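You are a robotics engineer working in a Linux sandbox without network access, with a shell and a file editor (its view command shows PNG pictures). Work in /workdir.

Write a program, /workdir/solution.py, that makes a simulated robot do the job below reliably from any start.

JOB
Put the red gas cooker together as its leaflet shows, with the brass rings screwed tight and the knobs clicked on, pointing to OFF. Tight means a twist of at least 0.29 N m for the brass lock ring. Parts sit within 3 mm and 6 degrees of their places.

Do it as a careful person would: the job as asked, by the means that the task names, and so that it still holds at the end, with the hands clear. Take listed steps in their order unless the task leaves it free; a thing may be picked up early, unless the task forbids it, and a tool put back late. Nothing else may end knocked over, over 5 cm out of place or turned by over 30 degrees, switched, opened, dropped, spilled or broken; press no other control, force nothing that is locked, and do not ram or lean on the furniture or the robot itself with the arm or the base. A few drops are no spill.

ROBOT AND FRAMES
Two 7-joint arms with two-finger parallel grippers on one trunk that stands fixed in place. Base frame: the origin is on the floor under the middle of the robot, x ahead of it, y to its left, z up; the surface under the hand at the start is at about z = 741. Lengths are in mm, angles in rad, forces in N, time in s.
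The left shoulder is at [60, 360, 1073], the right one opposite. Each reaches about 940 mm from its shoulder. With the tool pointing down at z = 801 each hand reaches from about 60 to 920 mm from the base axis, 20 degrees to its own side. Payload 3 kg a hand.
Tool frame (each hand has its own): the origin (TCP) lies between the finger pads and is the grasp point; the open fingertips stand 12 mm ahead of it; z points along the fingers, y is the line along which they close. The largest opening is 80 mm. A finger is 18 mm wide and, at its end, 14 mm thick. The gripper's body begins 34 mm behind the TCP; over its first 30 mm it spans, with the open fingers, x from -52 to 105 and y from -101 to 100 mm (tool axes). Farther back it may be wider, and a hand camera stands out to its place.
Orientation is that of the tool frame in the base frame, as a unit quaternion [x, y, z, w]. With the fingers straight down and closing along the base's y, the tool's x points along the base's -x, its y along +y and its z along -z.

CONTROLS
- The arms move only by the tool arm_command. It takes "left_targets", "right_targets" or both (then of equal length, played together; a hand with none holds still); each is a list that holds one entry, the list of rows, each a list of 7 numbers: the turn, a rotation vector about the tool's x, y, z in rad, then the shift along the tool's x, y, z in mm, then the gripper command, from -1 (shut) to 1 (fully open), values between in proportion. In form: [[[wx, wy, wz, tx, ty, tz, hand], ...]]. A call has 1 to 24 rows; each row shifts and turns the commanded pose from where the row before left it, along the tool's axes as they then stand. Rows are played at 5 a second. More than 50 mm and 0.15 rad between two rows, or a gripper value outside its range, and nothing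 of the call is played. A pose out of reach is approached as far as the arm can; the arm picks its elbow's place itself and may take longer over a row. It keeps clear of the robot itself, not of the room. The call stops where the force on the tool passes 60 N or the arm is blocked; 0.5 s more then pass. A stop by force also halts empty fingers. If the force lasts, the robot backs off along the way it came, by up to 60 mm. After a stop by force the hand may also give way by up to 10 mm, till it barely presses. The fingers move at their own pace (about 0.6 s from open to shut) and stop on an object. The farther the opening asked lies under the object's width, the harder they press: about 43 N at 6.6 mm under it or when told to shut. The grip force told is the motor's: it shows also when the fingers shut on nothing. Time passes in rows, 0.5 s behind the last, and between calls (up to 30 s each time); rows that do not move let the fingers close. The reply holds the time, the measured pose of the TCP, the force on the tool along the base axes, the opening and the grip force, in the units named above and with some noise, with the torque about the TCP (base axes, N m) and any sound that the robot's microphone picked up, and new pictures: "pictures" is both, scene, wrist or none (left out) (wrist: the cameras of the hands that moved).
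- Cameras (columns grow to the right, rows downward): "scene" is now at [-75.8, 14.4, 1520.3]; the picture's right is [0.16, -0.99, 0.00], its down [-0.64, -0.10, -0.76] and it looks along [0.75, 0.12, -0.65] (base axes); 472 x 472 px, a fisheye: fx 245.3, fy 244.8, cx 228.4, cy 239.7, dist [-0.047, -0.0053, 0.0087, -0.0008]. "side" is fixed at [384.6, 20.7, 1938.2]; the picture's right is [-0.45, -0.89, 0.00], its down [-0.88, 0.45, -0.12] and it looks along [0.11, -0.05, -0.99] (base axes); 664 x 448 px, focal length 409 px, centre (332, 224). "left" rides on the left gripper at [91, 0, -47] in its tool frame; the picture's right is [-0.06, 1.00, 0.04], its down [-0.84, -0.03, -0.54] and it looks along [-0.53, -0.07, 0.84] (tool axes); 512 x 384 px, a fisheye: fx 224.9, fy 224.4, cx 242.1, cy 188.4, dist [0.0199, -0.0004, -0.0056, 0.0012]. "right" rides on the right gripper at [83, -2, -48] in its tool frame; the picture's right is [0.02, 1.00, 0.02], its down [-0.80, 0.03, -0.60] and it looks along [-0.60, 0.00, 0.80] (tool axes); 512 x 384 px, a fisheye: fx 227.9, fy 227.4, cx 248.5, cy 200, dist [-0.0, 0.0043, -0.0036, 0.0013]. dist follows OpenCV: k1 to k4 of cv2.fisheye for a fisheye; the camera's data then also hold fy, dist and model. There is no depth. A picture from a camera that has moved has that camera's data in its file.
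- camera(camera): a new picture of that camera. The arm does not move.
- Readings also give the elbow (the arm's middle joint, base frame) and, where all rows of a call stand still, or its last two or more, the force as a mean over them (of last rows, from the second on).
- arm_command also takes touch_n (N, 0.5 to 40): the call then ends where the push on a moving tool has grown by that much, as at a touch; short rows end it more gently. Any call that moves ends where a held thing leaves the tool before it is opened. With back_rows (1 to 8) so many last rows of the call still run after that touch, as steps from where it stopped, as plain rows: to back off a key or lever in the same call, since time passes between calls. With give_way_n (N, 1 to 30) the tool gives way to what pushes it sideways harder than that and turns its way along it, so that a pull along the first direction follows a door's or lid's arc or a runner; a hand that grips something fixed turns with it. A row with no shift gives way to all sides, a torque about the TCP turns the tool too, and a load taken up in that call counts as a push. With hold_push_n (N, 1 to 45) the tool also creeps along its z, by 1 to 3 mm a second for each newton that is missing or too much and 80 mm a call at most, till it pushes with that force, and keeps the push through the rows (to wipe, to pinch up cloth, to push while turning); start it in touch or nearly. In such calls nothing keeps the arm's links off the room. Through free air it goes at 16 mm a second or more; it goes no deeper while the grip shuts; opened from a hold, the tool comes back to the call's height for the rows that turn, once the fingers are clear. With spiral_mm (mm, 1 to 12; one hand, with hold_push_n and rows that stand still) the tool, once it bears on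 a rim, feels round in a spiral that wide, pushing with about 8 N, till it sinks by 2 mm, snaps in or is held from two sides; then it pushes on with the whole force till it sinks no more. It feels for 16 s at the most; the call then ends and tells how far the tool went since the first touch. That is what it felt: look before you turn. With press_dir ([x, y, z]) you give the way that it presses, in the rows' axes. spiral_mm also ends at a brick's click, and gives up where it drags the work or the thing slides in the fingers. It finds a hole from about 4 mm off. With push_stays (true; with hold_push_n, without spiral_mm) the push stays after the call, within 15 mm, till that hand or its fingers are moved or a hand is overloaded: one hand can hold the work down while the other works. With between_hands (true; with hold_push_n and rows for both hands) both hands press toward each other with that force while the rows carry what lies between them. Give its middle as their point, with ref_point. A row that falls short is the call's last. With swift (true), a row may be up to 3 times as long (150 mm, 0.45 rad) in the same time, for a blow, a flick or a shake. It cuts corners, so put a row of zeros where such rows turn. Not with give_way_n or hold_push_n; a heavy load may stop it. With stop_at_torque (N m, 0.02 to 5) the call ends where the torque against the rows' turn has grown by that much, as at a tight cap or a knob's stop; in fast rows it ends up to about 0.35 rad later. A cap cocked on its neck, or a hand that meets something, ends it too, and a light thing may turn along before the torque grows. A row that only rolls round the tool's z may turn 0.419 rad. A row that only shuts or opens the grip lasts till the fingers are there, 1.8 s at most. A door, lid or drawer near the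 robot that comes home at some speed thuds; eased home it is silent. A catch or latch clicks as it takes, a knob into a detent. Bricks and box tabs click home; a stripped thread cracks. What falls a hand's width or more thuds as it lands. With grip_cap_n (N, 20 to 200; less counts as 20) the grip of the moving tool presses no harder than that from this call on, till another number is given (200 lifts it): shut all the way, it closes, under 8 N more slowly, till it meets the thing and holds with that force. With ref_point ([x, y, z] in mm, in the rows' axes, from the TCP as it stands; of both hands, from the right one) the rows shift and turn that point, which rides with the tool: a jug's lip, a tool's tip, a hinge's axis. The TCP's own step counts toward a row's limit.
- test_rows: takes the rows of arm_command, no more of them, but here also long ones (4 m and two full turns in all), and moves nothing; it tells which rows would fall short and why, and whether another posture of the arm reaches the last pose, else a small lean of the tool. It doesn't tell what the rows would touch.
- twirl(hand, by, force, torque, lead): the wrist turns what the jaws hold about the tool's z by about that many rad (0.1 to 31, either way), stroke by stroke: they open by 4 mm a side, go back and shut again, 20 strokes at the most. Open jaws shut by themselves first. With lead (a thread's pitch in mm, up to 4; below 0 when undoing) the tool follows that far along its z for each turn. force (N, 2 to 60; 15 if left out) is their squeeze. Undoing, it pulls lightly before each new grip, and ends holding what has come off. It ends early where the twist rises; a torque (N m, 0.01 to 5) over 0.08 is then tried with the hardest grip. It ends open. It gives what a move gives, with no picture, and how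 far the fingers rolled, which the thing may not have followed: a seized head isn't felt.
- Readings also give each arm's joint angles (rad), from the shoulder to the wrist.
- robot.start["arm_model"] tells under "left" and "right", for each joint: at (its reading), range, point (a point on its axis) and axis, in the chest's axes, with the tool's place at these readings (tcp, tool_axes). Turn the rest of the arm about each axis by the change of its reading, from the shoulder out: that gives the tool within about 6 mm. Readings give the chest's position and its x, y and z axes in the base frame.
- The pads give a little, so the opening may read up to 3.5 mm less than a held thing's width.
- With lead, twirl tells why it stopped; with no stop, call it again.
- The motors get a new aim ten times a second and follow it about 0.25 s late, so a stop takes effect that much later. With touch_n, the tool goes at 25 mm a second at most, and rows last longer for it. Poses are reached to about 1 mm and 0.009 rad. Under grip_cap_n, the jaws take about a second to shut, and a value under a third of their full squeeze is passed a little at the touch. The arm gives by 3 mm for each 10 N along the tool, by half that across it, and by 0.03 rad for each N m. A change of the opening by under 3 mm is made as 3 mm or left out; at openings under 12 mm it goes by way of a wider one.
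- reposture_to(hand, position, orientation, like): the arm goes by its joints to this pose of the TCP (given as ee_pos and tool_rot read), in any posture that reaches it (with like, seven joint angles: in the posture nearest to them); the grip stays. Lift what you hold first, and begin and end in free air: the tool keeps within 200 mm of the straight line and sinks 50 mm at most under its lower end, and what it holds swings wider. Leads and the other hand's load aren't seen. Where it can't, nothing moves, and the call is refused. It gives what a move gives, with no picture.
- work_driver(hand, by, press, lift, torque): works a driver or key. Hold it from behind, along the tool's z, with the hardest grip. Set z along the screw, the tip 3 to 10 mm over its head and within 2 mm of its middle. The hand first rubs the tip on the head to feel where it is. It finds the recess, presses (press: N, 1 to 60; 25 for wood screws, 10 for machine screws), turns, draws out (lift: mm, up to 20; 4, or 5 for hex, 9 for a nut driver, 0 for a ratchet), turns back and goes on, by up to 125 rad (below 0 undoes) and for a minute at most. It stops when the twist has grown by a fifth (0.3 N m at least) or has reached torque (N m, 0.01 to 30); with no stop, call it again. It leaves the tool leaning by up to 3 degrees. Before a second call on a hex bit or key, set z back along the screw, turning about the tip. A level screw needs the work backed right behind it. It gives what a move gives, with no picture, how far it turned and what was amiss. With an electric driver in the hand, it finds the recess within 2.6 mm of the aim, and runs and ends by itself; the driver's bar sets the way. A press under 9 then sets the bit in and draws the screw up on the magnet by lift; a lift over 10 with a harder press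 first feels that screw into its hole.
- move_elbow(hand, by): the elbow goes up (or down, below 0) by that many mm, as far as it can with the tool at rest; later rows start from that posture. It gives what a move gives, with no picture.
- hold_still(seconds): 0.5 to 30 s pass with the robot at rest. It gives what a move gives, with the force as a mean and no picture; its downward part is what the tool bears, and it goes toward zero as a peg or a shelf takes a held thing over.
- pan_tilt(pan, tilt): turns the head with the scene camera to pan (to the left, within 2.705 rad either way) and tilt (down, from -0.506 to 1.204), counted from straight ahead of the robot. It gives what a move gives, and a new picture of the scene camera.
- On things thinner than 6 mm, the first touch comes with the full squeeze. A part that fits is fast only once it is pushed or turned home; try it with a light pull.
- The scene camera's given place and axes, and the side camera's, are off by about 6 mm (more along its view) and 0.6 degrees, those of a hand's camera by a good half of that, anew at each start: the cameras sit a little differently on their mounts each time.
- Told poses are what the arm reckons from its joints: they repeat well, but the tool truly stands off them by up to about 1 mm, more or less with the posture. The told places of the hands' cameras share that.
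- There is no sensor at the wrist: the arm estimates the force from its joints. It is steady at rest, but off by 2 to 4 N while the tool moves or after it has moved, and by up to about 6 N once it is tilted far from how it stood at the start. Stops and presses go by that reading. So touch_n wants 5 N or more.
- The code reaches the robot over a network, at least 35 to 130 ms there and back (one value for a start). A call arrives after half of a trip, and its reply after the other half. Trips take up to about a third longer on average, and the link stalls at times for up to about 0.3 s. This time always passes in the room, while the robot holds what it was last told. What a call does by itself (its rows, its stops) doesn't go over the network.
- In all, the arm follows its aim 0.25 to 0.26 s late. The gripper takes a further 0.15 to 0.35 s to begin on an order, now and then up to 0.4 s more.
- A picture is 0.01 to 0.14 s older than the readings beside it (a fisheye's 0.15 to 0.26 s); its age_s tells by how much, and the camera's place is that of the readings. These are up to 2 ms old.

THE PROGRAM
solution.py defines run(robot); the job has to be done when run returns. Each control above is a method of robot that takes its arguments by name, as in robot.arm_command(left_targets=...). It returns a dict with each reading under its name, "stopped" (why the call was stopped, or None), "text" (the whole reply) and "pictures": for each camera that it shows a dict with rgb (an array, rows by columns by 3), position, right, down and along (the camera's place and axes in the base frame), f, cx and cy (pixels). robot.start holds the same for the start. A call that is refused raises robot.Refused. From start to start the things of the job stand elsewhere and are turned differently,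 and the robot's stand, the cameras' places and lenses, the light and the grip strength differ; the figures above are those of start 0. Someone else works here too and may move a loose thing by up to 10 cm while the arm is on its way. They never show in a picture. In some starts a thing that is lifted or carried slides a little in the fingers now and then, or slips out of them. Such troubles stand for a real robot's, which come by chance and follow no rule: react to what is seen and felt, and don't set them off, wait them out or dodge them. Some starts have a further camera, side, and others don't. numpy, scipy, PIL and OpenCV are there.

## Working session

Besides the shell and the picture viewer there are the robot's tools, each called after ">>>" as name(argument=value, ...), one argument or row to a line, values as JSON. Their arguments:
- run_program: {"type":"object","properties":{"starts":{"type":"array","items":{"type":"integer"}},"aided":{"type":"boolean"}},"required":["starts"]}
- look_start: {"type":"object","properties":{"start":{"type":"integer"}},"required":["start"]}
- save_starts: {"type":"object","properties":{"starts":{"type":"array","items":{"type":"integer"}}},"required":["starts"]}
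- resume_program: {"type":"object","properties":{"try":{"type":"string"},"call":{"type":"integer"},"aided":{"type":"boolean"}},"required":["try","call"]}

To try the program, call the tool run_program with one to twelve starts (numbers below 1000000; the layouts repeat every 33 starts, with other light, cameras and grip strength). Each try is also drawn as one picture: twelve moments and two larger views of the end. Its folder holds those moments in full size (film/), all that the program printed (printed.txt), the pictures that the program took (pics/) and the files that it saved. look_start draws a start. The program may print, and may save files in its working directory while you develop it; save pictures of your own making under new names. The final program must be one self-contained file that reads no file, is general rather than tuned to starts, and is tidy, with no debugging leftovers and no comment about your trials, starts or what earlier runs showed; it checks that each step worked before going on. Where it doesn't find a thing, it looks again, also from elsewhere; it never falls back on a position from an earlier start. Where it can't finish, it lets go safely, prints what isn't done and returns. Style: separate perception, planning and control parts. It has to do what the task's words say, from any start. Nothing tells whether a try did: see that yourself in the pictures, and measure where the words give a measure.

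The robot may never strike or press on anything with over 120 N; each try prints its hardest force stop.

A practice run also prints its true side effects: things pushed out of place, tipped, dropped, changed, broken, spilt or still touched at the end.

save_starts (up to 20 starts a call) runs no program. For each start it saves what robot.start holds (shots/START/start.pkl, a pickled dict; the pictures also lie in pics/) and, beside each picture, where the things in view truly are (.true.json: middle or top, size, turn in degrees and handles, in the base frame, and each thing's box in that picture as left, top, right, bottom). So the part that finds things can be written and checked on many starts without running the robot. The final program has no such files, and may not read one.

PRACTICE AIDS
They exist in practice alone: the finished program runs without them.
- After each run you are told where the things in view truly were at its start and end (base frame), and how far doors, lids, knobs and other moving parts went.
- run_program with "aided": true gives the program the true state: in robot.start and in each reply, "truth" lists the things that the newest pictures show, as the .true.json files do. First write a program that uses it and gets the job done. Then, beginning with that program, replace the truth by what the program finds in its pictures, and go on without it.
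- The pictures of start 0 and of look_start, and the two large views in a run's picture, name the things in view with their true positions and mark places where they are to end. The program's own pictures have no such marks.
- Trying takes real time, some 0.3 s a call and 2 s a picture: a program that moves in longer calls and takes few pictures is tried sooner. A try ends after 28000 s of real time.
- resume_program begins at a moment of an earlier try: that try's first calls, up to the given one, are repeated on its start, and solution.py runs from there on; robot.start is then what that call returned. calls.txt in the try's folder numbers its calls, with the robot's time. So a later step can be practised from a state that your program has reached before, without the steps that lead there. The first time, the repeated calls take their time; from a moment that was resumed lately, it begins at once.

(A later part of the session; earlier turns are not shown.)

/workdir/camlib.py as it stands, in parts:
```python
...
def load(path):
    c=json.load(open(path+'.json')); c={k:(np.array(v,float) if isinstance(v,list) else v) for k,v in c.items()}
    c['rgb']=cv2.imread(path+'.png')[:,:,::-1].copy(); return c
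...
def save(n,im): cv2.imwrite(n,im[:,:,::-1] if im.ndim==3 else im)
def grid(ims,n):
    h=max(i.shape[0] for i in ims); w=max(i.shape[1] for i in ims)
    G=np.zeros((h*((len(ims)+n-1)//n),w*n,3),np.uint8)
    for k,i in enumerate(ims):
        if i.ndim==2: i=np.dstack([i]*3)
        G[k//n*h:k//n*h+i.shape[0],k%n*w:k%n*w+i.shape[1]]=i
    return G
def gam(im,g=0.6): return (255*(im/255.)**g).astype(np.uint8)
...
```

View /workdir/v/a.png

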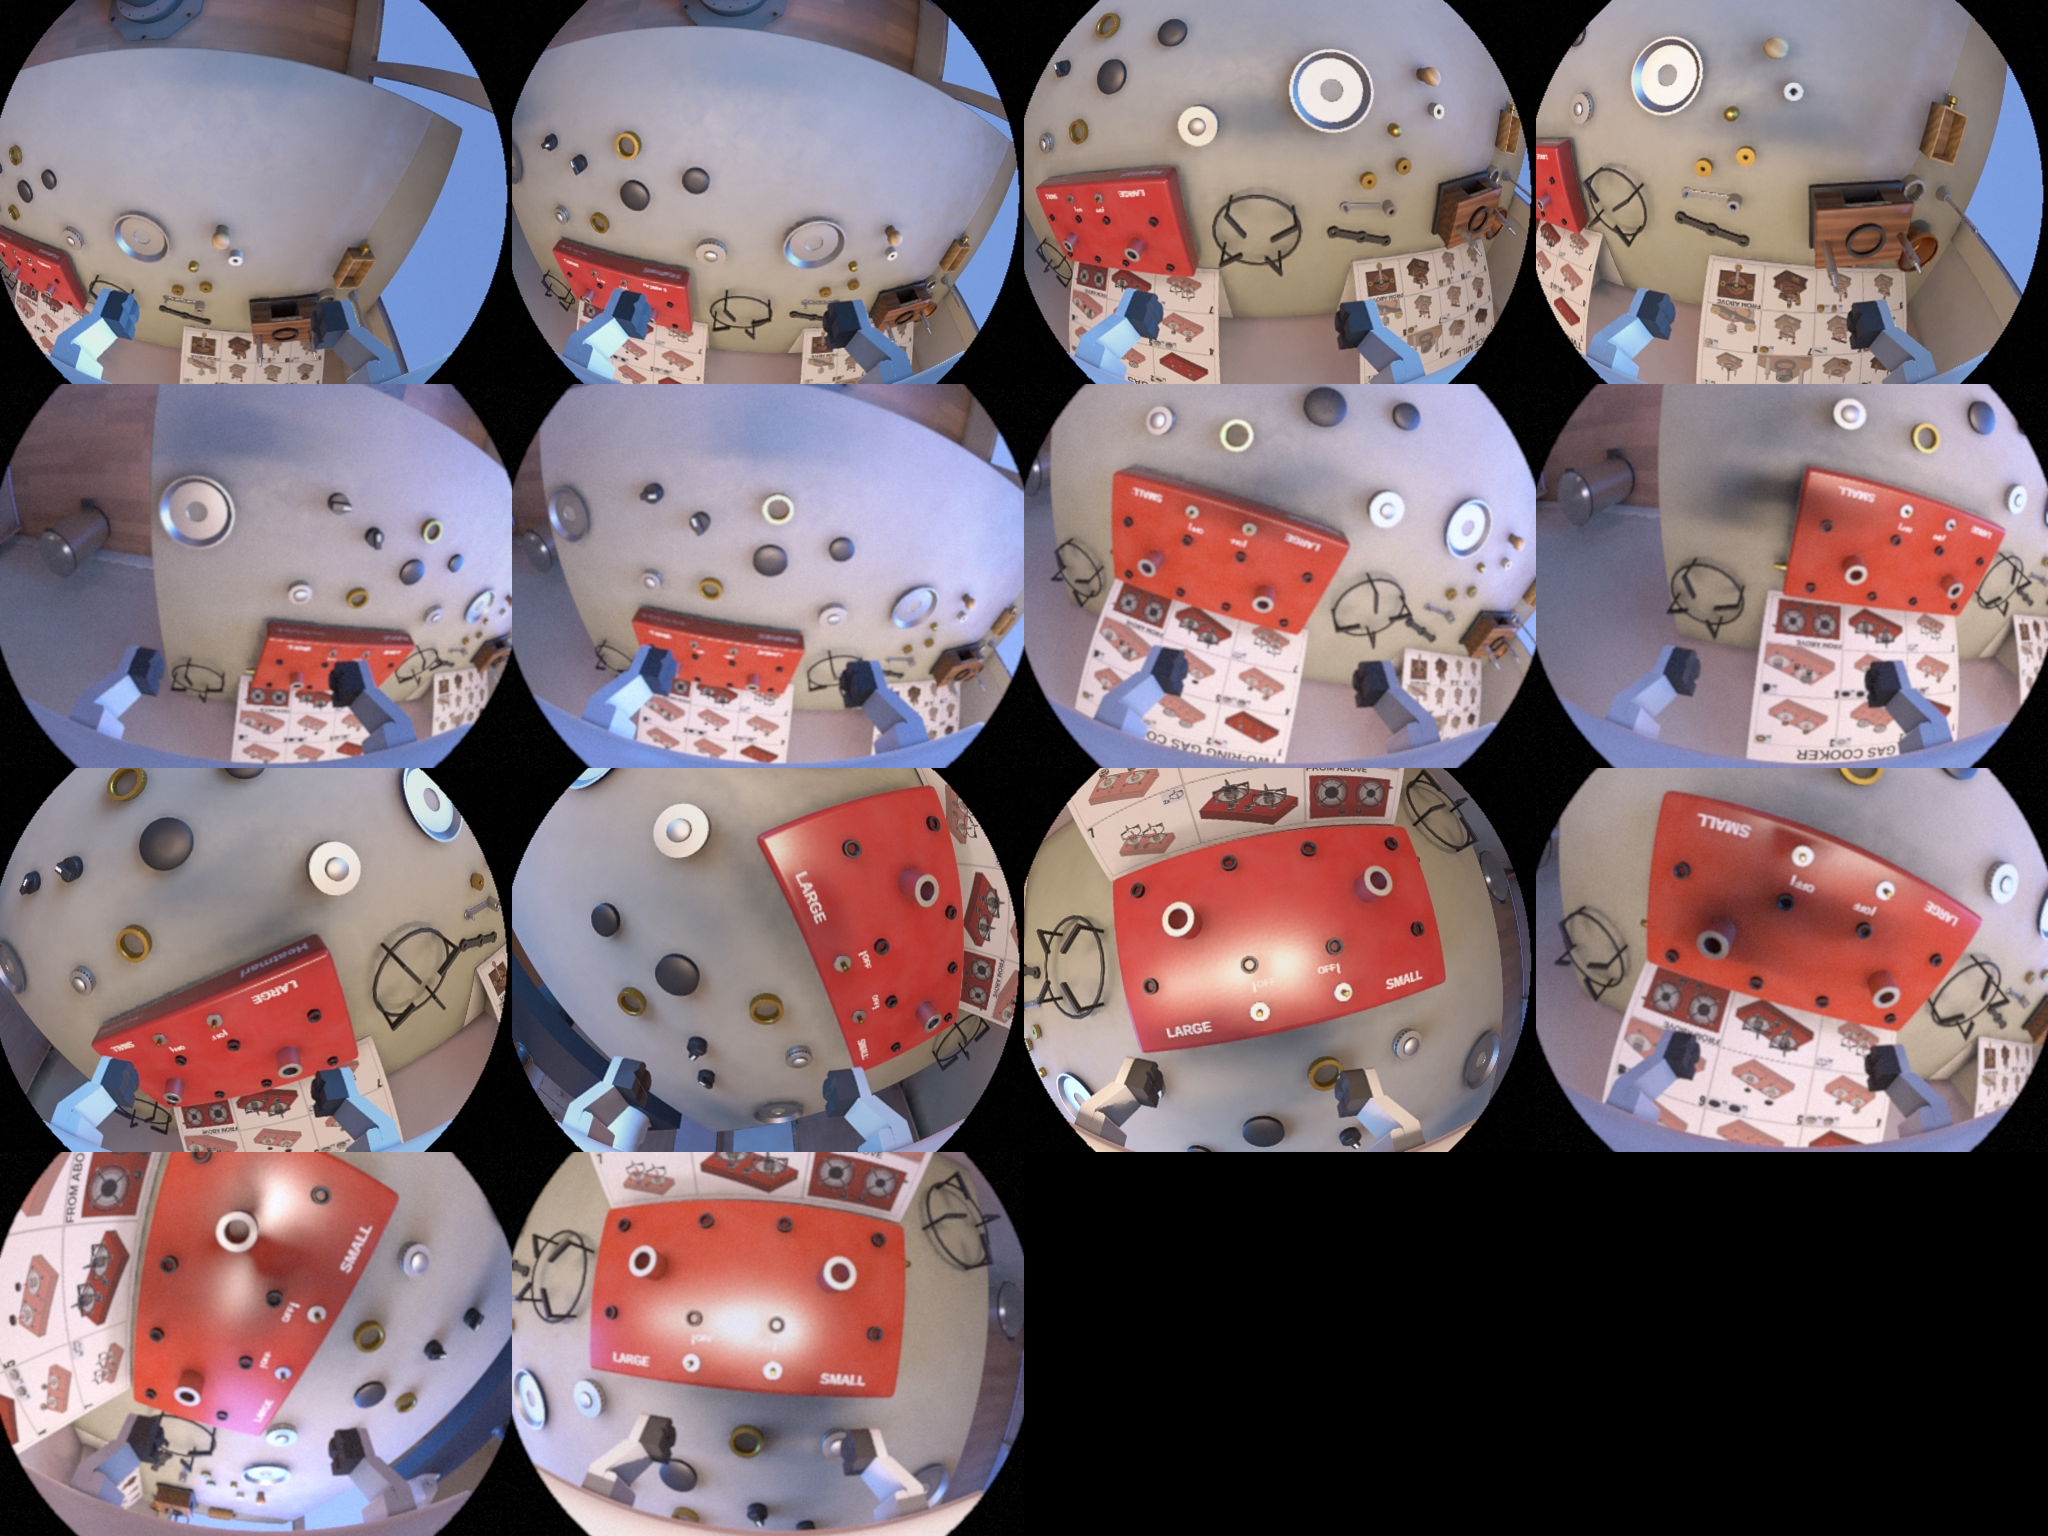

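View /workdir/v/b.png

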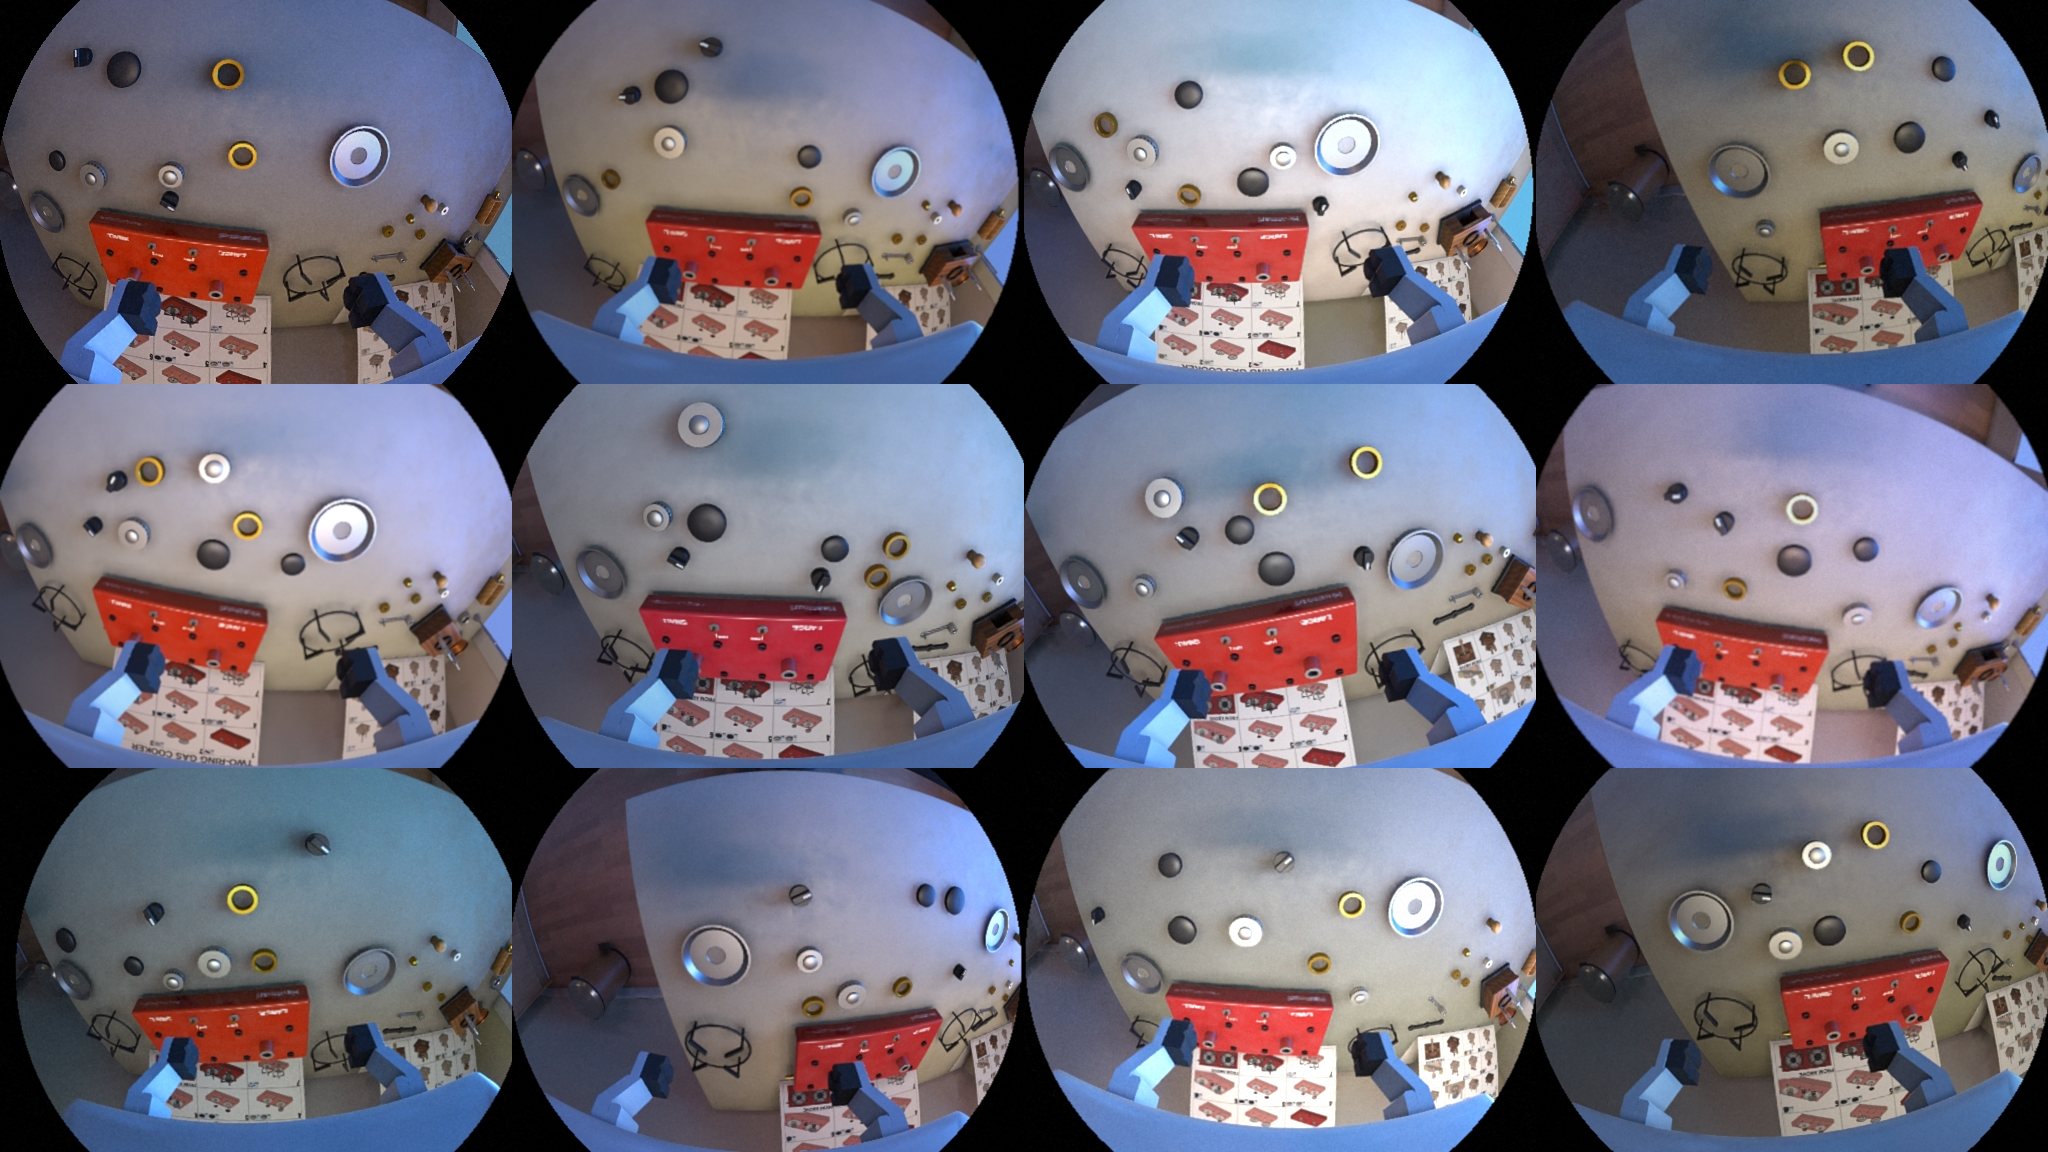

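```bash
cd /workdir && python -c "
from camlib import *
d='runs/018_start2/pics/%d_right'
ims=[]
c=load(d%201); ims.append(cv2.resize(gam(c['rgb'][80:290,150:360]),None,fx=4,fy=4,interpolation=cv2.INTER_CUBIC))
c=load(d%205); ims.append(cv2.resize(gam(c['rgb'][0:384,60:444]),None,fx=2.18,fy=2.18,interpolation=cv2.INTER_CUBIC))
c=load(d%176); ims.append(cv2.resize(gam(c['rgb'][220:360,180:320],0.5),None,fx=6,fy=6,interpolation=cv2.INTER_CUBIC))
c=load(d%172); ims.append(cv2.resize(gam(c['rgb'][145:215,217:287],0.5),None,fx=12,fy=12,interpolation=cv2.INTER_CUBIC))
save('v/a.png',grid(ims,2))"
```

```text
(no output)
```

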